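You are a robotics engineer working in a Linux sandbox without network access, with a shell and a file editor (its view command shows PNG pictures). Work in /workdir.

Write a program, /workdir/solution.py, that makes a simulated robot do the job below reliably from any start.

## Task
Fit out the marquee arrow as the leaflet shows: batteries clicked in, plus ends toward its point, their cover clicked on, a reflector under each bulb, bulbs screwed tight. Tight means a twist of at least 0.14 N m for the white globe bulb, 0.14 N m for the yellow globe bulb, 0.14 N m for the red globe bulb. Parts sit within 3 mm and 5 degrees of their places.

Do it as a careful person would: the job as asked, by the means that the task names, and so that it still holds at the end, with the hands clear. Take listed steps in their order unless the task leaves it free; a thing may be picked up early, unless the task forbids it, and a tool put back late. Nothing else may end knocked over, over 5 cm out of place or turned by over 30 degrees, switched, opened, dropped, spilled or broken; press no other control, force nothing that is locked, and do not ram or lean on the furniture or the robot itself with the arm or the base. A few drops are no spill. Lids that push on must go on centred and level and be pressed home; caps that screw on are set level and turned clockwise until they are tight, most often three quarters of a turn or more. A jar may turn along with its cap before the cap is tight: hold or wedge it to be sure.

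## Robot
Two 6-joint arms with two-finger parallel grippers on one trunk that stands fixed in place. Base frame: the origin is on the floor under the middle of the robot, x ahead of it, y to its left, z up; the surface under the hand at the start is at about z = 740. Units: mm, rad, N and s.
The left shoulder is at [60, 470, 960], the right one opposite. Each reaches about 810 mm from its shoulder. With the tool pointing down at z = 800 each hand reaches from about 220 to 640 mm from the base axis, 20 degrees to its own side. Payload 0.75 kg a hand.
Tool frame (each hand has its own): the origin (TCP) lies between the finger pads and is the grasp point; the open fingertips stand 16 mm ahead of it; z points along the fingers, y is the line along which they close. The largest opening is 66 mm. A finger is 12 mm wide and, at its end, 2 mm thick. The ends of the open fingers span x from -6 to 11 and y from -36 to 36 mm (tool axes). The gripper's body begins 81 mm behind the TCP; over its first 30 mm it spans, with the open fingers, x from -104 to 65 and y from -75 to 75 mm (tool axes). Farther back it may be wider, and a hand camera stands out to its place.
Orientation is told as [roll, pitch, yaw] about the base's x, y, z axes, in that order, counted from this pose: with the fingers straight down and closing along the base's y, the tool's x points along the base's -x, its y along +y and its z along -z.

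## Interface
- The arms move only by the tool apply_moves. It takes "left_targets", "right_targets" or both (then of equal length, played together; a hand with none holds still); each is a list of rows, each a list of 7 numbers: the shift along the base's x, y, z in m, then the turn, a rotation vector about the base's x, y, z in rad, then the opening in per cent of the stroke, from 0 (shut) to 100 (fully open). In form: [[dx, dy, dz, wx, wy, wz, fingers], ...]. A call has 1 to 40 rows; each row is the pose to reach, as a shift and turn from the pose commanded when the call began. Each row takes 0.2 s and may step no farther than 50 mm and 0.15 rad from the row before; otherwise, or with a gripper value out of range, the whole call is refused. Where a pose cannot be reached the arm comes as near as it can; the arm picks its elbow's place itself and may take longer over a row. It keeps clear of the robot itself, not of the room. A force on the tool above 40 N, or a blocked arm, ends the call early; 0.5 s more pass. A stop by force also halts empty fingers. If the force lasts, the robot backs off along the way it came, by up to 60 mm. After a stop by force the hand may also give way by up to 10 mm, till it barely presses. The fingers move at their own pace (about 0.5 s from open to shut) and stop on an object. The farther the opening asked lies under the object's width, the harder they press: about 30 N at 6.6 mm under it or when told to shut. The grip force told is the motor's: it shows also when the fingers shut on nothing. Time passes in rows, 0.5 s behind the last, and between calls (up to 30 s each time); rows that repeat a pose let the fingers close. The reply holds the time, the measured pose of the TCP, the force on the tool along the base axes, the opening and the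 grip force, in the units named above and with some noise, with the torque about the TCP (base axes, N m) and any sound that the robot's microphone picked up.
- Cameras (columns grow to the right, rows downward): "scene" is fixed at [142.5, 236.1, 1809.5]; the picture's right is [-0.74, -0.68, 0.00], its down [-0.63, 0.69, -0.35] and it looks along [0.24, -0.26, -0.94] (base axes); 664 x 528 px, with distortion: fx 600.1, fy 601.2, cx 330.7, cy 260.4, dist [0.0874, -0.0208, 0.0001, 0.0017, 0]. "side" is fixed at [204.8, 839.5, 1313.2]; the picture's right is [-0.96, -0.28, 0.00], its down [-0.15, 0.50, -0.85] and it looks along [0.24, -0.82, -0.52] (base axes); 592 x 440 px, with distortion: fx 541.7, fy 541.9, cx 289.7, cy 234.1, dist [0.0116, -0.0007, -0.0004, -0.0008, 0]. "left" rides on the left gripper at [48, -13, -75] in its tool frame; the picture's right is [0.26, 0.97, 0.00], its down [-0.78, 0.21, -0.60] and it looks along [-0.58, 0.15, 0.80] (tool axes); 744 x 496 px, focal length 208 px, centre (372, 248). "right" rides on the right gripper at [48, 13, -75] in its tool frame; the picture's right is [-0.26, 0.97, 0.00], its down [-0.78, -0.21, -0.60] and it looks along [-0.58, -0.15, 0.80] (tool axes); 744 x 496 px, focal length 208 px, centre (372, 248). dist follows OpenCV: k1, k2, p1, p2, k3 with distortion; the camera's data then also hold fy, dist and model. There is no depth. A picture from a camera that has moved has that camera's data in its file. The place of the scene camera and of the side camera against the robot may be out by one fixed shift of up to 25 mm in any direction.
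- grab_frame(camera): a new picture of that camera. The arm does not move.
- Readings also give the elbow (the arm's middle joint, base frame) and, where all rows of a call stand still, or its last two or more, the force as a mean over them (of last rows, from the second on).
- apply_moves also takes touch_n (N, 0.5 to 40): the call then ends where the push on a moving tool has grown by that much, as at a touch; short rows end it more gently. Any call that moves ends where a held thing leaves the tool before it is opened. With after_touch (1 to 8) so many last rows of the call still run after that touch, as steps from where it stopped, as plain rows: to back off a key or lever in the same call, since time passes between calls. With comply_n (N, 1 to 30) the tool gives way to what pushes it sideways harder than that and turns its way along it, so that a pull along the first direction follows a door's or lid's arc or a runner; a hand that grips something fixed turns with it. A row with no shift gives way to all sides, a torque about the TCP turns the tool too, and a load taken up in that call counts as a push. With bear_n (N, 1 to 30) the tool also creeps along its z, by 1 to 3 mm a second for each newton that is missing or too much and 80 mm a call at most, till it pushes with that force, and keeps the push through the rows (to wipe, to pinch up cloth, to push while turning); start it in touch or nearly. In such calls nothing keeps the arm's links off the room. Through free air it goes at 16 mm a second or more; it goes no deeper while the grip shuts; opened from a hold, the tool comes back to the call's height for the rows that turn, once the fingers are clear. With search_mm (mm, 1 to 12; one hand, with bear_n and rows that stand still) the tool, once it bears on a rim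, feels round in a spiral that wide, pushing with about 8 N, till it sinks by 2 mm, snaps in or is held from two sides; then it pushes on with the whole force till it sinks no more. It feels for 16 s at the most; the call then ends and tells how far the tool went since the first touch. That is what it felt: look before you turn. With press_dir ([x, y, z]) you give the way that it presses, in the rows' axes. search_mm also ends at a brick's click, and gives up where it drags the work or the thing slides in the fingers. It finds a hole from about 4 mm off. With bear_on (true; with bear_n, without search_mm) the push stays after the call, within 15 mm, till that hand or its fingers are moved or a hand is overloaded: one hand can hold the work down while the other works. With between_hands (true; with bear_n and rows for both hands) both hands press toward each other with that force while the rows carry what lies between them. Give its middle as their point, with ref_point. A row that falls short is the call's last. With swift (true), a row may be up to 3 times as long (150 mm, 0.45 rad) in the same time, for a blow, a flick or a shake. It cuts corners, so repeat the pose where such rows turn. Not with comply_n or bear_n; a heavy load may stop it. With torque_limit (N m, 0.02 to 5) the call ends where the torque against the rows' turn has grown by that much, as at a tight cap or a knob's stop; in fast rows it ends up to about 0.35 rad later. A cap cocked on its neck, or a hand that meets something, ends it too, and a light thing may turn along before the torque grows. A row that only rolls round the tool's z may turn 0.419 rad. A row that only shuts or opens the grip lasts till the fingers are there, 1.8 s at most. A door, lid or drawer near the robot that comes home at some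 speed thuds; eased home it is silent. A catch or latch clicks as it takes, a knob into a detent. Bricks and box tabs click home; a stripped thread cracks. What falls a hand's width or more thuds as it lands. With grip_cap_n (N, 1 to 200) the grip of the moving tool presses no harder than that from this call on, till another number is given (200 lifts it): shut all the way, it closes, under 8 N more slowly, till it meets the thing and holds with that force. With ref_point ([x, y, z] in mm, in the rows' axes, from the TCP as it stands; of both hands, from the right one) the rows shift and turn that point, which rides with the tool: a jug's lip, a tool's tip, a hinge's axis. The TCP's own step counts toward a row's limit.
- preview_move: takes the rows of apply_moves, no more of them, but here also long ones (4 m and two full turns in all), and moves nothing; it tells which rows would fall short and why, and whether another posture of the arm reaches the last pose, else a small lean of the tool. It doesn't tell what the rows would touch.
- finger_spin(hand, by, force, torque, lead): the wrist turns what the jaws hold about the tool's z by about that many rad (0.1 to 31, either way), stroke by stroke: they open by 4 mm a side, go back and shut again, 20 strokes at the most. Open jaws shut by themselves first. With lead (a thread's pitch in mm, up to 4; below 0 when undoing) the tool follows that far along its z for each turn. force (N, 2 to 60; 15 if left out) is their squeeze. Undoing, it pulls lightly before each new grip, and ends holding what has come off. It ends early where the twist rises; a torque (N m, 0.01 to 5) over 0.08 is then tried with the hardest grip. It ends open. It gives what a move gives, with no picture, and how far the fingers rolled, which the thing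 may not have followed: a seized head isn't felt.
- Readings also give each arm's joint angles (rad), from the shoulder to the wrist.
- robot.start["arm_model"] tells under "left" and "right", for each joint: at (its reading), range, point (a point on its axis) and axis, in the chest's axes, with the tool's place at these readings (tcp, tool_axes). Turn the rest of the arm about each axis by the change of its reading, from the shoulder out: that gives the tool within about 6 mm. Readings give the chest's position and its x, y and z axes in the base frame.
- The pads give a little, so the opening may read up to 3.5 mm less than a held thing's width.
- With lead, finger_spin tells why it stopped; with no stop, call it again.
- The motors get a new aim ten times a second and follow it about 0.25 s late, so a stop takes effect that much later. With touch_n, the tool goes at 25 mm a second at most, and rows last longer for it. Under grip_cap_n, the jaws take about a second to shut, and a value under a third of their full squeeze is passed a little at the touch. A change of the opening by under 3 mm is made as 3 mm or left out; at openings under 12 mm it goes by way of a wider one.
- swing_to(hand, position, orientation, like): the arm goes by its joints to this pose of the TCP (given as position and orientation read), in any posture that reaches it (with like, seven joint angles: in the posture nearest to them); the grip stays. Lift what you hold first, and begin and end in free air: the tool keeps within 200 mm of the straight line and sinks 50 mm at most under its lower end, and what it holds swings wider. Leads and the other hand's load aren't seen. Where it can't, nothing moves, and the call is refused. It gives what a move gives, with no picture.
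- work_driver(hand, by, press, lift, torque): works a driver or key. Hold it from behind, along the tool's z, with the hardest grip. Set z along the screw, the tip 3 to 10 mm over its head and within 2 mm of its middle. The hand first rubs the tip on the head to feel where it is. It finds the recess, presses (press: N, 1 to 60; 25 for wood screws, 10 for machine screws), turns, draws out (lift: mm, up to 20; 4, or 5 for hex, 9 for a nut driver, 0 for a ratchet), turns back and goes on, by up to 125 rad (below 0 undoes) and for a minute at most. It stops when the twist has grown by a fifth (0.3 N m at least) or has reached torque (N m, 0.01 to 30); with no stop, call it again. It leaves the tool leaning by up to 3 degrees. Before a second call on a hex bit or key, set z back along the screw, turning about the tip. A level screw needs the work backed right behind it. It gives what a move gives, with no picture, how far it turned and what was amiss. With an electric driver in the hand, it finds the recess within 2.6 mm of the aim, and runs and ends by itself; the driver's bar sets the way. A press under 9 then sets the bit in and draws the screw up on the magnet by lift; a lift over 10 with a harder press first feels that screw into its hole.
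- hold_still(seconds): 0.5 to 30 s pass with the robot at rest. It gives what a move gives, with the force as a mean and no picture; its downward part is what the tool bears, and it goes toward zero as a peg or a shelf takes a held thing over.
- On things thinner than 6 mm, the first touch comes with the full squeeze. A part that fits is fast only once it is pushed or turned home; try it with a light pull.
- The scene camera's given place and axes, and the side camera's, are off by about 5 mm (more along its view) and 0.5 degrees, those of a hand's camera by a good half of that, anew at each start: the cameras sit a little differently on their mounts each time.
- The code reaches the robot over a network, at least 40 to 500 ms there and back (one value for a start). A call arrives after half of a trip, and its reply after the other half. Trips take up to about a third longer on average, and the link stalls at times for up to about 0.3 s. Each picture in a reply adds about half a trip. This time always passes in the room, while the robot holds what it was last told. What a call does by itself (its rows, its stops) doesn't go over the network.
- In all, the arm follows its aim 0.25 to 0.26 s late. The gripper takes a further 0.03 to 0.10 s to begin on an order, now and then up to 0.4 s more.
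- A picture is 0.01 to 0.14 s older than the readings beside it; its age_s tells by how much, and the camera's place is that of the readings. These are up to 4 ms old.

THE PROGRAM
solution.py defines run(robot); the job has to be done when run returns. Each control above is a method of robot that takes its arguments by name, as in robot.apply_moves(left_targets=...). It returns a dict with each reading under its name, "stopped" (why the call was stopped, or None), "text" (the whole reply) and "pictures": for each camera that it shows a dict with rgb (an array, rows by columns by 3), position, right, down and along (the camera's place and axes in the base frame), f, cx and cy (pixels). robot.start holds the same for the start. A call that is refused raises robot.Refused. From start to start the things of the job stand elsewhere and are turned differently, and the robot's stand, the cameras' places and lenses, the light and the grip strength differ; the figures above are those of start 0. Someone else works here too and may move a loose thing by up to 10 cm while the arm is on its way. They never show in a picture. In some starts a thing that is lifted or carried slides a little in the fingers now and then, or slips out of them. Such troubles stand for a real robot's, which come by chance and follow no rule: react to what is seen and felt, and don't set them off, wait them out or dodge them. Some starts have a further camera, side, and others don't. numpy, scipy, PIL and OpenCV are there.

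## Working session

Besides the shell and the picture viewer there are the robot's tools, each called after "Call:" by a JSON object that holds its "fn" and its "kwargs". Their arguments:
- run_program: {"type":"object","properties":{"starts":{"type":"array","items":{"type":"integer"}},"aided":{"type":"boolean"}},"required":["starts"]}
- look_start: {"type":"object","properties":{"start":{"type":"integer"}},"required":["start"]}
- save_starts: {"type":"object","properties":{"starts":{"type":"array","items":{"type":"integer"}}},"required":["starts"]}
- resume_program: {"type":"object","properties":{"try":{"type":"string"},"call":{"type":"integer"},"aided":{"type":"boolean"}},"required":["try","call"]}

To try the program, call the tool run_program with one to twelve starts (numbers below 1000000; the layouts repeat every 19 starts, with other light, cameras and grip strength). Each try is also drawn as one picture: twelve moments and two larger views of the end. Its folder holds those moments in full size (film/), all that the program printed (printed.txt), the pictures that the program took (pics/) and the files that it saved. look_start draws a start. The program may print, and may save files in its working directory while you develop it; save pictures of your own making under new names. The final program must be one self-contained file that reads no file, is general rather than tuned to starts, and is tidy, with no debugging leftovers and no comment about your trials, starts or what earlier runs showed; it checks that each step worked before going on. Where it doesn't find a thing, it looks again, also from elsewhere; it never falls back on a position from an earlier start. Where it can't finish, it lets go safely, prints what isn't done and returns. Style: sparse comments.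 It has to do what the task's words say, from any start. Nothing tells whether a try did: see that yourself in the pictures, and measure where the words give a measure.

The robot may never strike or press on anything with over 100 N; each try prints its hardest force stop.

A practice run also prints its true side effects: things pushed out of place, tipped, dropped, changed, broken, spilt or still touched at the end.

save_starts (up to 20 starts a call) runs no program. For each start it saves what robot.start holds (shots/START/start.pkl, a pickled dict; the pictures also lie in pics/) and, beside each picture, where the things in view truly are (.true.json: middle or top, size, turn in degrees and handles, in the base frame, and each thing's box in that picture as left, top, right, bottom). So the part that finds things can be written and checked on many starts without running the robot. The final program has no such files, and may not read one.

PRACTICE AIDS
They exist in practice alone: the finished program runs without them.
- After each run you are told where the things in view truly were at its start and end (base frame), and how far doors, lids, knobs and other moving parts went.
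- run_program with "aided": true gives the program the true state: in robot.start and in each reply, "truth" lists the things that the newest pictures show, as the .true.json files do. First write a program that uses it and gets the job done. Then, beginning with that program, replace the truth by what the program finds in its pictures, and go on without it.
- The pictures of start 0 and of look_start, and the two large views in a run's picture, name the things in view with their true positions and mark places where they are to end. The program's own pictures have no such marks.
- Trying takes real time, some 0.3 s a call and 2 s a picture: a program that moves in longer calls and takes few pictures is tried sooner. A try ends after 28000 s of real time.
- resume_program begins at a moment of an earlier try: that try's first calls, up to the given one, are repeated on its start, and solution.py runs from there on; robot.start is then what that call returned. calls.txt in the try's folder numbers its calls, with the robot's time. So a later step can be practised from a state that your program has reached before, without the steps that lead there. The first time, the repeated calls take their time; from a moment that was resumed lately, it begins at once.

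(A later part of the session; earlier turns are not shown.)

Call:
{"fn": "run_program", "kwargs": {"starts": [86,87,88,89,90,91,92,93,94,95,96,97], "aided": true}}

```text
start 86: the program ran to its end; ended at 1700 s after 943 calls; force stops 0; side effects: none; picture: runs/041_start86/film.png
truly, at the start (base frame, mm): red marquee arrow middle [575.0, 41.0, 752.0], turned -91.0 degrees; silver reflector middle [513.0, 443.0, 752.0], turned 90.0 degrees; silver reflector middle [513.0, 365.0, 752.0], turned 90.0 degrees; silver reflector middle [513.0, 287.0, 752.0], turned 90.0 degrees; silver reflector middle [608.0, 407.0, 752.0], turned 90.0 degrees; silver reflector middle [608.0, 323.0, 752.0], turned 90.0 degrees; green battery middle [428.0, 435.0, 751.0], turned -90.0 degrees; green battery middle [428.0, 365.0, 751.0], turned 90.0 degrees; green battery middle [428.0, 295.0, 751.0], turned -90.0 degrees; battery cover middle [463.0, -307.0, 754.0], turned -90.0 degrees; white globe bulb middle [538.0, -345.0, 775.0], turned 90.0 degrees; white globe bulb middle [523.0, -165.0, 766.0], turned 90.0 degrees; yellow globe bulb middle [628.0, -379.0, 775.0], turned 90.0 degrees; yellow globe bulb middle [538.0, -265.0, 775.0], turned 90.0 degrees; red globe bulb middle [628.0, -305.0, 775.0], turned 90.0 degrees; reflector tray middle [538.0, 365.0, 746.0], turned -90.0 degrees
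truly, at the end (base frame, mm): red marquee arrow middle [558.0, 19.0, 752.0], turned -102.0 degrees; silver reflector middle [573.0, 86.0, 753.0], turned 16.0 degrees; silver reflector middle [558.0, 17.0, 753.0], turned -55.0 degrees; silver reflector middle [590.0, -45.0, 753.0], turned -53.0 degrees; silver reflector middle [502.0, -26.0, 753.0], turned -32.0 degrees; silver reflector middle [535.0, -91.0, 753.0], turned 88.0 degrees; green battery middle [587.0, 154.0, 756.0], turned -102.0 degrees; green battery middle [604.0, 150.0, 756.0], turned -103.0 degrees; green battery middle [569.0, 158.0, 756.0], turned -103.0 degrees; battery cover middle [587.0, 154.0, 769.0], turned 78.0 degrees; white globe bulb middle [572.0, 86.0, 781.0], turned 89.0 degrees; white globe bulb middle [558.0, 17.0, 781.0], turned 45.0 degrees; yellow globe bulb middle [590.0, -45.0, 781.0], turned -42.0 degrees; yellow globe bulb middle [502.0, -26.0, 781.0], turned -42.0 degrees; red globe bulb middle [535.0, -90.0, 781.0], turned -51.0 degrees; reflector tray middle [537.0, 365.0, 746.0], turned -90.0 degrees
Trying again: the fingers missed the white
Trying again: the arrow is not where it was

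start 87: the program ran to its end; ended at 1294 s after 840 calls; force stops 0; side effects: none; picture: runs/041_start87/film.png
truly, at the start (base frame, mm): red marquee arrow middle [492.0, 47.0, 752.0], turned 180.0 degrees; silver reflector middle [473.0, 416.0, 752.0], turned 92.0 degrees; silver reflector middle [476.0, 338.0, 752.0], turned 92.0 degrees; silver reflector middle [479.0, 260.0, 752.0], turned 92.0 degrees; silver reflector middle [569.0, 384.0, 752.0], turned 92.0 degrees; silver reflector middle [611.0, 280.0, 752.0], turned 36.0 degrees; green battery middle [388.0, 405.0, 751.0], turned -88.0 degrees; green battery middle [391.0, 335.0, 751.0], turned 92.0 degrees; green battery middle [394.0, 265.0, 751.0], turned -88.0 degrees; battery cover middle [403.0, -309.0, 754.0], turned -89.0 degrees; white globe bulb middle [491.0, -348.0, 775.0], turned 91.0 degrees; white globe bulb middle [464.0, -154.0, 755.0], turned -100.0 degrees; yellow globe bulb middle [581.0, -380.0, 775.0], turned 91.0 degrees; yellow globe bulb middle [489.0, -268.0, 775.0], turned 91.0 degrees; red globe bulb middle [425.0, -225.0, 759.0], turned -8.0 degrees; reflector tray middle [501.0, 339.0, 746.0], turned -88.0 degrees
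truly, at the end (base frame, mm): red marquee arrow middle [470.0, 27.0, 752.0], turned 172.0 degrees; silver reflector middle [536.0, 17.0, 753.0], turned 135.0 degrees; silver reflector middle [468.0, 26.0, 753.0], turned 114.0 degrees; silver reflector middle [408.0, -11.0, 753.0], turned 164.0 degrees; silver reflector middle [420.0, 78.0, 753.0], turned 55.0 degrees; silver reflector middle [359.0, 42.0, 753.0], turned 37.0 degrees; green battery middle [606.0, 8.0, 756.0], turned 172.0 degrees; green battery middle [604.0, -10.0, 756.0], turned 172.0 degrees; green battery middle [609.0, 26.0, 756.0], turned 172.0 degrees; battery cover middle [606.0, 8.0, 769.0], turned -7.0 degrees; white globe bulb middle [537.0, 17.0, 781.0], turned -66.0 degrees; white globe bulb middle [468.0, 27.0, 781.0], turned 1.0 degrees; yellow globe bulb middle [408.0, -10.0, 781.0], turned -57.0 degrees; yellow globe bulb middle [420.0, 79.0, 781.0], turned -67.0 degrees; red globe bulb middle [359.0, 42.0, 781.0], turned -39.0 degrees; reflector tray middle [501.0, 339.0, 746.0], turned -88.0 degrees

start 88: the program ran to its end; ended at 1269 s after 779 calls; force stops 0; side effects: none; picture: runs/041_start88/film.png
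truly, at the start (base frame, mm): red marquee arrow middle [462.0, 35.0, 752.0], turned -94.0 degrees; silver reflector middle [421.0, 476.0, 752.0], turned 89.0 degrees; silver reflector middle [419.0, 398.0, 752.0], turned 89.0 degrees; silver reflector middle [418.0, 320.0, 752.0], turned 89.0 degrees; silver reflector middle [515.0, 439.0, 752.0], turned 89.0 degrees; silver reflector middle [514.0, 355.0, 752.0], turned 89.0 degrees; green battery middle [335.0, 469.0, 751.0], turned -91.0 degrees; green battery middle [334.0, 399.0, 751.0], turned 89.0 degrees; green battery middle [333.0, 329.0, 751.0], turned -91.0 degrees; battery cover middle [351.0, -305.0, 754.0], turned -90.0 degrees; white globe bulb middle [438.0, -345.0, 775.0], turned 90.0 degrees; white globe bulb middle [636.0, -259.0, 755.0], turned 15.0 degrees; yellow globe bulb middle [528.0, -379.0, 775.0], turned 90.0 degrees; yellow globe bulb middle [438.0, -265.0, 775.0], turned 90.0 degrees; red globe bulb middle [528.0, -305.0, 775.0], turned 90.0 degrees; reflector tray middle [444.0, 398.0, 746.0], turned -91.0 degrees
truly, at the end (base frame, mm): red marquee arrow middle [455.0, 12.0, 752.0], turned -99.0 degrees; silver reflector middle [465.0, 79.0, 753.0], turned 21.0 degrees; silver reflector middle [454.0, 9.0, 753.0], turned 160.0 degrees; silver reflector middle [490.0, -52.0, 753.0], turned -102.0 degrees; silver reflector middle [402.0, -37.0, 753.0], turned 151.0 degrees; silver reflector middle [436.0, -99.0, 753.0], turned -169.0 degrees; green battery middle [476.0, 148.0, 756.0], turned -99.0 degrees; green battery middle [494.0, 145.0, 756.0], turned -99.0 degrees; green battery middle [458.0, 151.0, 756.0], turned -99.0 degrees; battery cover middle [476.0, 148.0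, 769.0], turned -99.0 degrees; white globe bulb middle [454.0, 10.0, 781.0], turned 23.0 degrees; white globe bulb middle [465.0, 79.0, 781.0], turned 42.0 degrees; yellow globe bulb middle [490.0, -51.0, 781.0], turned 32.0 degrees; yellow globe bulb middle [401.0, -37.0, 781.0], turned 22.0 degrees; red globe bulb middle [437.0, -99.0, 781.0], turned 42.0 degrees; reflector tray middle [445.0, 398.0, 746.0], turned -91.0 degrees

start 89: the program ran to its end; ended at 1337 s after 815 calls; force stops 0; side effects: none; picture: runs/041_start89/film.png
truly, at the start (base frame, mm): red marquee arrow middle [527.0, -132.0, 752.0], turned -90.0 degrees; silver reflector middle [471.0, 300.0, 752.0], turned 90.0 degrees; silver reflector middle [471.0, 222.0, 752.0], turned 90.0 degrees; silver reflector middle [472.0, 144.0, 752.0], turned 90.0 degrees; silver reflector middle [566.0, 265.0, 752.0], turned 90.0 degrees; silver reflector middle [604.0, 181.0, 752.0], turned -35.0 degrees; green battery middle [386.0, 292.0, 751.0], turned -90.0 degrees; green battery middle [386.0, 222.0, 751.0], turned 90.0 degrees; green battery middle [387.0, 152.0, 751.0], turned -90.0 degrees; battery cover middle [399.0, -459.0, 754.0], turned -91.0 degrees; white globe bulb middle [486.0, -500.0, 775.0], turned 89.0 degrees; white globe bulb middle [681.0, -369.0, 755.0], turned 163.0 degrees; yellow globe bulb middle [575.0, -535.0, 775.0], turned 89.0 degrees; yellow globe bulb middle [487.0, -420.0, 775.0], turned 89.0 degrees; red globe bulb middle [576.0, -461.0, 775.0], turned 89.0 degrees; reflector tray middle [496.0, 222.0, 746.0], turned -90.0 degrees
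truly, at the end (base frame, mm): red marquee arrow middle [507.0, -134.0, 752.0], turned -105.0 degrees; silver reflector middle [524.0, -68.0, 753.0], turned 66.0 degrees; silver reflector middle [507.0, -136.0, 753.0], turned 135.0 degrees; silver reflector middle [535.0, -200.0, 753.0], turned 126.0 degrees; silver reflector middle [450.0, -177.0, 753.0], turned 145.0 degrees; silver reflector middle [478.0, -242.0, 753.0], turned -11.0 degrees; green battery middle [542.0, 0.0, 756.0], turned -105.0 degrees; green battery middle [559.0, -5.0, 756.0], turned -106.0 degrees; green battery middle [524.0, 4.0, 756.0], turned -105.0 degrees; battery cover middle [542.0, 0.0, 769.0], turned 76.0 degrees; white globe bulb middle [506.0, -136.0, 781.0], turned 24.0 degrees; white globe bulb middle [524.0, -68.0, 781.0], turned -4.0 degrees; yellow globe bulb middle [536.0, -199.0, 781.0], turned 27.0 degrees; yellow globe bulb middle [449.0, -177.0, 781.0], turned 24.0 degrees; red globe bulb middle [478.0, -242.0, 781.0], turned 29.0 degrees; bulb tray middle [484.0, -460.0, 749.0], turned -91.0 degrees
Trying again: stopped in row 1 (right hand): the held thing left the tool; the commanded pose is now the measured one

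start 90: the program ran to its end; ended at 1170 s after 659 calls; force stops 0; side effects: none; picture: runs/041_start90/film.png
truly, at the start (base frame, mm): red marquee arrow middle [454.0, -16.0, 752.0], turned -169.0 degrees; silver reflector middle [427.0, 423.0, 752.0], turned 84.0 degrees; silver reflector middle [419.0, 346.0, 752.0], turned 84.0 degrees; silver reflector middle [410.0, 268.0, 752.0], turned 84.0 degrees; silver reflector middle [546.0, 371.0, 752.0], turned 170.0 degrees; silver reflector middle [508.0, 293.0, 752.0], turned 84.0 degrees; green battery middle [342.0, 425.0, 751.0], turned -96.0 degrees; green battery middle [334.0, 355.0, 751.0], turned 84.0 degrees; green battery middle [326.0, 285.0, 751.0], turned -96.0 degrees; battery cover middle [353.0, -253.0, 754.0], turned 49.0 degrees; white globe bulb middle [449.0, -349.0, 775.0], turned 94.0 degrees; white globe bulb middle [532.0, -229.0, 775.0], turned 94.0 degrees; yellow globe bulb middle [541.0, -377.0, 775.0], turned 94.0 degrees; yellow globe bulb middle [444.0, -269.0, 775.0], turned 94.0 degrees; red globe bulb middle [601.0, -189.0, 755.0], turned 79.0 degrees; bulb tray middle [446.0, -309.0, 749.0], turned -86.0 degrees
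truly, at the end (base frame, mm): red marquee arrow middle [502.0, -196.0, 769.0], turned -107.0 degrees; silver reflector middle [521.0, -131.0, 764.0], turned 54.0 degrees; silver reflector middle [501.0, -199.0, 770.0], turned 148.0 degrees; silver reflector middle [530.0, -262.0, 776.0], turned -103.0 degrees; silver reflector middle [470.0, -303.0, 780.0], turned -177.0 degrees; silver reflector middle [443.0, -237.0, 773.0], turned 155.0 degrees; green battery middle [541.0, -64.0, 761.0], turned -107.0 degrees; green battery middle [559.0, -69.0, 761.0], turned -107.0 degrees; green battery middle [524.0, -59.0, 760.0], turned -107.0 degrees; battery cover middle [541.0, -63.0, 773.0], turned -106.0 degrees; white globe bulb middle [491.0, -367.0, 774.0], turned 59.0 degrees; white globe bulb middle [561.0, -214.0, 778.0], turned 120.0 degrees; yellow globe bulb middle [559.0, -369.0, 775.0], turned 94.0 degrees; yellow globe bulb middle [443.0, -234.0, 808.0], turned 171.0 degrees; red globe bulb middle [470.0, -301.0, 808.0], turned 22.0 degrees; reflector tray middle [443.0, 343.0, 746.0], turned -96.0 degrees
Trying again: the thread does not catch
Trying again: the yellow is not where it was seen
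Trying again: the yellow is not where it was seen
Trying again: the base of a bulb is not seen
Trying again: the base of a bulb is not seen
Trying again: the base of a bulb is not seen
Trying again: the base of a bulb is not seen
Trying again: the base of a bulb is not seen
Trying again: the base of a bulb is not seen

start 91: the program ran to its end; ended at 1628 s after 872 calls; force stops 0; side effects: none; picture: runs/041_start91/film.png
truly, at the start (base frame, mm): red marquee arrow middle [508.0, 11.0, 752.0], turned 172.0 degrees; silver reflector middle [474.0, 422.0, 752.0], turned 92.0 degrees; silver reflector middle [476.0, 344.0, 752.0], turned 92.0 degrees; silver reflector middle [478.0, 266.0, 752.0], turned 92.0 degrees; silver reflector middle [570.0, 388.0, 752.0], turned 92.0 degrees; silver reflector middle [572.0, 304.0, 752.0], turned 92.0 degrees; green battery middle [389.0, 412.0, 751.0], turned -88.0 degrees; green battery middle [391.0, 342.0, 751.0], turned 92.0 degrees; green battery middle [393.0, 272.0, 751.0], turned -88.0 degrees; battery cover middle [401.0, -305.0, 754.0], turned -90.0 degrees; white globe bulb middle [488.0, -345.0, 775.0], turned 90.0 degrees; white globe bulb middle [727.0, -312.0, 755.0], turned 176.0 degrees; yellow globe bulb middle [578.0, -379.0, 775.0], turned 90.0 degrees; yellow globe bulb middle [488.0, -265.0, 775.0], turned 90.0 degrees; red globe bulb middle [448.0, -208.0, 766.0], turned -117.0 degrees; bulb tray middle [488.0, -305.0, 749.0], turned -90.0 degrees
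truly, at the end (base frame, mm): red marquee arrow middle [490.0, 6.0, 752.0], turned 168.0 degrees; silver reflector middle [557.0, -9.0, 753.0], turned 128.0 degrees; silver reflector middle [488.0, 5.0, 753.0], turned 89.0 degrees; silver reflector middle [427.0, -26.0, 753.0], turned 175.0 degrees; silver reflector middle [444.0, 61.0, 753.0], turned 50.0 degrees; silver reflector middle [380.0, 28.0, 753.0], turned 101.0 degrees; green battery middle [625.0, -22.0, 756.0], turned 168.0 degrees; green battery middle [622.0, -40.0, 756.0], turned 168.0 degrees; green battery middle [629.0, -5.0, 756.0], turned 167.0 degrees; battery cover middle [625.0, -22.0, 769.0], turned -12.0 degrees; white globe bulb middle [488.0, 6.0, 781.0], turned -63.0 degrees; white globe bulb middle [557.0, -8.0, 781.0], turned -51.0 degrees; yellow globe bulb middle [426.0, -27.0, 781.0], turned -61.0 degrees; yellow globe bulb middle [445.0, 61.0, 781.0], turned -74.0 degrees; red globe bulb middle [381.0, 29.0, 781.0], turned -146.0 degrees; reflector tray middle [500.0, 345.0, 746.0], turned -89.0 degrees
Trying again: the cover is not where it was seen

start 92: the program ran to its end; ended at 1376 s after 821 calls; force stops 0; side effects: none; picture: runs/041_start92/film.png
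truly, at the start (base frame, mm): red marquee arrow middle [472.0, 77.0, 752.0], turned -85.0 degrees; silver reflector middle [421.0, 498.0, 752.0], turned 91.0 degrees; silver reflector middle [422.0, 420.0, 752.0], turned 91.0 degrees; silver reflector middle [423.0, 342.0, 752.0], turned 91.0 degrees; silver reflector middle [516.0, 463.0, 752.0], turned 91.0 degrees; silver reflector middle [517.0, 379.0, 752.0], turned 91.0 degrees; green battery middle [336.0, 489.0, 751.0], turned -89.0 degrees; green battery middle [337.0, 419.0, 751.0], turned 91.0 degrees; green battery middle [338.0, 349.0, 751.0], turned -89.0 degrees; battery cover middle [366.0, -213.0, 754.0], turned -91.0 degrees; white globe bulb middle [438.0, -295.0, 775.0], turned 90.0 degrees; white globe bulb middle [528.0, -181.0, 775.0], turned 90.0 degrees; yellow globe bulb middle [528.0, -329.0, 775.0], turned 90.0 degrees; yellow globe bulb middle [438.0, -215.0, 775.0], turned 90.0 degrees; red globe bulb middle [688.0, -272.0, 755.0], turned -170.0 degrees; bulb tray middle [438.0, -255.0, 749.0], turned -90.0 degrees
truly, at the end (base frame, mm): red marquee arrow middle [454.0, 69.0, 752.0], turned -82.0 degrees; silver reflector middle [444.0, 136.0, 753.0], turned -81.0 degrees; silver reflector middle [454.0, 66.0, 753.0], turned -21.0 degrees; silver reflector middle [507.0, 19.0, 753.0], turned 160.0 degrees; silver reflector middle [418.0, 6.0, 753.0], turned -10.0 degrees; silver reflector middle [470.0, -43.0, 753.0], turned 99.0 degrees; green battery middle [435.0, 205.0, 756.0], turned -82.0 degrees; green battery middle [453.0, 208.0, 756.0], turned -83.0 degrees; green battery middle [417.0, 203.0, 756.0], turned -83.0 degrees; battery cover middle [435.0, 205.0, 769.0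], turned -82.0 degrees; white globe bulb middle [454.0, 67.0, 781.0], turned -122.0 degrees; white globe bulb middle [445.0, 136.0, 781.0], turned -123.0 degrees; yellow globe bulb middle [506.0, 20.0, 781.0], turned -42.0 degrees; yellow globe bulb middle [417.0, 7.0, 781.0], turned -52.0 degrees; red globe bulb middle [470.0, -42.0, 781.0], turned -168.0 degrees; reflector tray middle [447.0, 420.0, 746.0], turned -89.0 degrees

start 93: the program ran to its end; ended at 1296 s after 783 calls; force stops 0; side effects: none; picture: runs/041_start93/film.png
truly, at the start (base frame, mm): red marquee arrow middle [429.0, 44.0, 752.0], turned -90.0 degrees; silver reflector middle [375.0, 462.0, 752.0], turned 87.0 degrees; silver reflector middle [371.0, 384.0, 752.0], turned 87.0 degrees; silver reflector middle [367.0, 306.0, 752.0], turned 87.0 degrees; silver reflector middle [468.0, 421.0, 752.0], turned 87.0 degrees; silver reflector middle [464.0, 337.0, 752.0], turned 87.0 degrees; green battery middle [290.0, 458.0, 751.0], turned -93.0 degrees; green battery middle [286.0, 388.0, 751.0], turned 87.0 degrees; green battery middle [283.0, 318.0, 751.0], turned -93.0 degrees; battery cover middle [325.0, -304.0, 754.0], turned -86.0 degrees; white globe bulb middle [415.0, -338.0, 775.0], turned 93.0 degrees; white globe bulb middle [362.0, -289.0, 766.0], turned -8.0 degrees; yellow globe bulb middle [507.0, -367.0, 775.0], turned 93.0 degrees; yellow globe bulb middle [411.0, -259.0, 775.0], turned 93.0 degrees; red globe bulb middle [537.0, -273.0, 773.0], turned -113.0 degrees; reflector tray middle [396.0, 383.0, 746.0], turned -93.0 degrees
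truly, at the end (base frame, mm): red marquee arrow middle [423.0, 40.0, 752.0], turned -86.0 degrees; silver reflector middle [417.0, 107.0, 753.0], turned -99.0 degrees; silver reflector middle [422.0, 38.0, 753.0], turned -8.0 degrees; silver reflector middle [472.0, -12.0, 753.0], turned 100.0 degrees; silver reflector middle [382.0, -20.0, 753.0], turned -29.0 degrees; silver reflector middle [431.0, -72.0, 753.0], turned -10.0 degrees; green battery middle [413.0, 178.0, 756.0], turned -86.0 degrees; green battery middle [431.0, 179.0, 756.0], turned -87.0 degrees; green battery middle [395.0, 176.0, 756.0], turned -87.0 degrees; battery cover middle [413.0, 178.0, 769.0], turned -86.0 degrees; white globe bulb middle [418.0, 108.0, 781.0], turned -82.0 degrees; white globe bulb middle [423.0, 38.0, 781.0], turned 172.0 degrees; yellow globe bulb middle [472.0, -12.0, 781.0], turned -93.0 degrees; yellow globe bulb middle [383.0, -19.0, 781.0], turned -113.0 degrees; red globe bulb middle [432.0, -72.0, 781.0], turned 32.0 degrees; reflector tray middle [395.0, 383.0, 746.0], turned -93.0 degrees

start 94: the program ran to its end; ended at 1323 s after 761 calls; force stops 0; side effects: none; picture: runs/041_start94/film.png
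truly, at the start (base frame, mm): red marquee arrow middle [453.0, -77.0, 752.0], turned -91.0 degrees; silver reflector middle [376.0, 377.0, 752.0], turned 84.0 degrees; silver reflector middle [367.0, 299.0, 752.0], turned 84.0 degrees; silver reflector middle [359.0, 222.0, 752.0], turned 84.0 degrees; silver reflector middle [467.0, 292.0, 752.0], turned -139.0 degrees; silver reflector middle [485.0, 216.0, 752.0], turned 163.0 degrees; green battery middle [291.0, 378.0, 751.0], turned -96.0 degrees; green battery middle [283.0, 309.0, 751.0], turned 84.0 degrees; green battery middle [275.0, 239.0, 751.0], turned -96.0 degrees; battery cover middle [308.0, -358.0, 754.0], turned -48.0 degrees; white globe bulb middle [388.0, -445.0, 775.0], turned 90.0 degrees; white globe bulb middle [560.0, -434.0, 755.0], turned -75.0 degrees; yellow globe bulb middle [478.0, -479.0, 775.0], turned 90.0 degrees; yellow globe bulb middle [388.0, -365.0, 775.0], turned 90.0 degrees; red globe bulb middle [478.0, -405.0, 775.0], turned 90.0 degrees; bulb tray middle [388.0, -405.0, 749.0], turned -90.0 degrees
truly, at the end (base frame, mm): red marquee arrow middle [438.0, -69.0, 752.0], turned -81.0 degrees; silver reflector middle [427.0, -1.0, 753.0], turned 42.0 degrees; silver reflector middle [438.0, -71.0, 753.0], turned -27.0 degrees; silver reflector middle [491.0, -117.0, 753.0], turned 91.0 degrees; silver reflector middle [402.0, -131.0, 753.0], turned 104.0 degrees; silver reflector middle [454.0, -180.0, 753.0], turned 60.0 degrees; green battery middle [417.0, 68.0, 756.0], turned -81.0 degrees; green battery middle [435.0, 71.0, 756.0], turned -82.0 degrees; green battery middle [399.0, 65.0, 757.0], turned -80.0 degrees; battery cover middle [417.0, 68.0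, 769.0], turned -82.0 degrees; white globe bulb middle [427.0, -1.0, 781.0], turned -72.0 degrees; white globe bulb middle [438.0, -71.0, 781.0], turned -179.0 degrees; yellow globe bulb middle [490.0, -117.0, 781.0], turned -91.0 degrees; yellow globe bulb middle [401.0, -131.0, 781.0], turned -101.0 degrees; red globe bulb middle [454.0, -179.0, 781.0], turned -92.0 degrees; bulb tray middle [386.0, -405.0, 749.0], turned -90.0 degrees

start 95: the program ran to its end; ended at 1487 s after 781 calls; force stops 0; side effects: none; picture: runs/041_start95/film.png
truly, at the start (base frame, mm): red marquee arrow middle [523.0, -23.0, 752.0], turned -95.0 degrees; silver reflector middle [457.0, 395.0, 752.0], turned 90.0 degrees; silver reflector middle [457.0, 317.0, 752.0], turned 90.0 degrees; silver reflector middle [458.0, 239.0, 752.0], turned 90.0 degrees; silver reflector middle [573.0, 343.0, 752.0], turned 12.0 degrees; silver reflector middle [587.0, 251.0, 752.0], turned -27.0 degrees; green battery middle [372.0, 387.0, 751.0], turned -90.0 degrees; green battery middle [372.0, 317.0, 751.0], turned 90.0 degrees; green battery middle [373.0, 247.0, 751.0], turned -90.0 degrees; battery cover middle [401.0, -355.0, 754.0], turned -90.0 degrees; white globe bulb middle [488.0, -395.0, 775.0], turned 90.0 degrees; white globe bulb middle [690.0, -273.0, 755.0], turned 143.0 degrees; yellow globe bulb middle [578.0, -429.0, 775.0], turned 90.0 degrees; yellow globe bulb middle [488.0, -315.0, 775.0], turned 90.0 degrees; red globe bulb middle [578.0, -355.0, 775.0], turned 90.0 degrees; bulb tray middle [488.0, -355.0, 749.0], turned -90.0 degrees
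truly, at the end (base frame, mm): red marquee arrow middle [502.0, -8.0, 752.0], turned -85.0 degrees; silver reflector middle [495.0, 60.0, 753.0], turned 67.0 degrees; silver reflector middle [502.0, -10.0, 753.0], turned -25.0 degrees; silver reflector middle [552.0, -60.0, 753.0], turned 76.0 degrees; silver reflector middle [463.0, -67.0, 753.0], turned -92.0 degrees; silver reflector middle [512.0, -120.0, 753.0], turned -172.0 degrees; green battery middle [471.0, 128.0, 756.0], turned -85.0 degrees; green battery middle [489.0, 129.0, 756.0], turned -85.0 degrees; green battery middle [507.0, 131.0, 756.0], turned -85.0 degrees; battery cover middle [489.0, 129.0, 769.0], turned 95.0 degrees; white globe bulb middle [502.0, -10.0, 781.0], turned -94.0 degrees; white globe bulb middle [496.0, 60.0, 781.0], turned 84.0 degrees; yellow globe bulb middle [552.0, -60.0, 781.0], turned -84.0 degrees; yellow globe bulb middle [463.0, -68.0, 781.0], turned -104.0 degrees; red globe bulb middle [513.0, -120.0, 781.0], turned -114.0 degrees; bulb tray middle [485.0, -355.0, 749.0], turned -90.0 degrees
Trying again: the cover is not where it was seen

start 96: the program ran to its end; ended at 1330 s after 735 calls; force stops 0; side effects: none; picture: runs/041_start96/film.png
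truly, at the start (base frame, mm): red marquee arrow middle [446.0, 20.0, 752.0], turned -93.0 degrees; silver reflector middle [363.0, 443.0, 752.0], turned 90.0 degrees; silver reflector middle [363.0, 365.0, 752.0], turned 90.0 degrees; silver reflector middle [363.0, 287.0, 752.0], turned 90.0 degrees; silver reflector middle [482.0, 427.0, 752.0], turned -34.0 degrees; silver reflector middle [458.0, 323.0, 752.0], turned 90.0 degrees; green battery middle [278.0, 435.0, 751.0], turned -90.0 degrees; green battery middle [278.0, 365.0, 751.0], turned 90.0 degrees; green battery middle [278.0, 295.0, 751.0], turned -90.0 degrees; battery cover middle [301.0, -305.0, 754.0], turned -90.0 degrees; white globe bulb middle [388.0, -345.0, 775.0], turned 90.0 degrees; white globe bulb middle [478.0, -231.0, 775.0], turned 90.0 degrees; yellow globe bulb middle [478.0, -379.0, 775.0], turned 90.0 degrees; yellow globe bulb middle [388.0, -265.0, 775.0], turned 90.0 degrees; red globe bulb middle [543.0, -223.0, 755.0], turned 168.0 degrees; reflector tray middle [388.0, 365.0, 746.0], turned -90.0 degrees
truly, at the end (base frame, mm): red marquee arrow middle [425.0, 24.0, 752.0], turned -99.0 degrees; silver reflector middle [436.0, 91.0, 753.0], turned -110.0 degrees; silver reflector middle [424.0, 22.0, 753.0], turned 160.0 degrees; silver reflector middle [461.0, -39.0, 753.0], turned -99.0 degrees; silver reflector middle [373.0, -24.0, 753.0], turned 16.0 degrees; silver reflector middle [408.0, -87.0, 753.0], turned 119.0 degrees; green battery middle [446.0, 160.0, 756.0], turned -99.0 degrees; green battery middle [464.0, 158.0, 756.0], turned -100.0 degrees; green battery middle [429.0, 163.0, 756.0], turned -100.0 degrees; battery cover middle [446.0,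 160.0, 769.0], turned 81.0 degrees; white globe bulb middle [425.0, 22.0, 781.0], turned 22.0 degrees; white globe bulb middle [436.0, 91.0, 781.0], turned 11.0 degrees; yellow globe bulb middle [461.0, -38.0, 781.0], turned 41.0 degrees; yellow globe bulb middle [372.0, -25.0, 781.0], turned 31.0 degrees; red globe bulb middle [408.0, -87.0, 781.0], turned 28.0 degrees; reflector tray middle [388.0, 365.0, 746.0], turned -90.0 degrees

start 97: the program ran to its end; ended at 1675 s after 838 calls; force stops 0; side effects: none; picture: runs/041_start97/film.png
truly, at the start (base frame, mm): red marquee arrow middle [457.0, 23.0, 752.0], turned -178.0 degrees; silver reflector middle [420.0, 405.0, 752.0], turned 90.0 degrees; silver reflector middle [420.0, 327.0, 752.0], turned 90.0 degrees; silver reflector middle [420.0, 249.0, 752.0], turned 90.0 degrees; silver reflector middle [515.0, 369.0, 752.0], turned 90.0 degrees; silver reflector middle [559.0, 291.0, 752.0], turned -156.0 degrees; green battery middle [335.0, 398.0, 751.0], turned -90.0 degrees; green battery middle [335.0, 328.0, 751.0], turned 90.0 degrees; green battery middle [335.0, 258.0, 751.0], turned -90.0 degrees; battery cover middle [359.0, -311.0, 754.0], turned -117.0 degrees; white globe bulb middle [447.0, -393.0, 775.0], turned 91.0 degrees; white globe bulb middle [572.0, -274.0, 773.0], turned -58.0 degrees; yellow globe bulb middle [538.0, -425.0, 775.0], turned 91.0 degrees; yellow globe bulb middle [446.0, -313.0, 775.0], turned 91.0 degrees; red globe bulb middle [536.0, -351.0, 775.0], turned 91.0 degrees; bulb tray middle [446.0, -353.0, 749.0], turned -89.0 degrees
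truly, at the end (base frame, mm): red marquee arrow middle [431.0, 29.0, 752.0], turned -179.0 degrees; silver reflector middle [499.0, 29.0, 753.0], turned -163.0 degrees; silver reflector middle [429.0, 28.0, 753.0], turned 79.0 degrees; silver reflector middle [377.0, -16.0, 753.0], turned -178.0 degrees; silver reflector middle [374.0, 73.0, 753.0], turned 81.0 degrees; silver reflector middle [319.0, 27.0, 753.0], turned 162.0 degrees; green battery middle [569.0, 31.0, 756.0], turned -180.0 degrees; green battery middle [570.0, 13.0, 756.0], turned 180.0 degrees; green battery middle [569.0, 49.0, 756.0], turned -180.0 degrees; battery cover middle [569.0, 31.0, 769.0], turned -179.0 degrees; white globe bulb middle [429.0, 29.0, 781.0], turned -27.0 degrees; white globe bulb middle [499.0, 30.0, 781.0], turned 153.0 degrees; yellow globe bulb middle [376.0, -17.0, 781.0], turned -27.0 degrees; yellow globe bulb middle [375.0, 73.0, 781.0], turned -37.0 degrees; red globe bulb middle [319.0, 28.0, 781.0], turned -26.0 degrees; bulb tray middle [445.0, -353.0, 749.0], turned -89.0 degrees
Trying again: the battery cannot be put in as it is held
Trying again: the battery is not where it was seen
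```

```bash
cd /workdir && W=190 ./trc 041_start90 | grep -n -E "TROUBLE|pulled|CK|checkpoint" | head -60; W=190 ./trc 041_start90 | wc -l
```

```text
18:[34] checkpoint ('battery', 0)
122:[163] checkpoint ('battery', 1)
165:[232] checkpoint ('battery', 2)
187:[265] checkpoint ('cover', 0)
236:[304] checkpoint ('reflector', 0)
252:[328] checkpoint ('reflector', 1)
267:[353] checkpoint ('reflector', 2)
282:[372] checkpoint ('reflector', 3)
297:[394] checkpoint ('reflector', 4)
312:[413] checkpoint ('red', 4)
345:[461] pulled [-0.41 1.1 7.97] [3.7 7.5 -7.9]
364:[524] checkpoint ('yellow', 3)
398:[563] pulled [-1.35 -1.02 11.05] [-1.7 -5.5 -9.]
399:[563] TROUBLE the thread does not catch
400:[563] checkpoint trouble
411:[575] TROUBLE the yellow is not where it was seen
412:[575] checkpoint trouble
422:[582] TROUBLE the yellow is not where it was seen
423:[582] checkpoint trouble
438:[594] TROUBLE the base of a bulb is not seen
439:[594] checkpoint trouble
454:[607] TROUBLE the base of a bulb is not seen
455:[607] checkpoint trouble
470:[620] TROUBLE the base of a bulb is not seen
471:[620] checkpoint trouble
486:[632] TROUBLE the base of a bulb is not seen
487:[632] checkpoint trouble
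502:[645] TROUBLE the base of a bulb is not seen
503:[645] checkpoint trouble
518:[658] TROUBLE the base of a bulb is not seen
519:[658] checkpoint trouble
522
```

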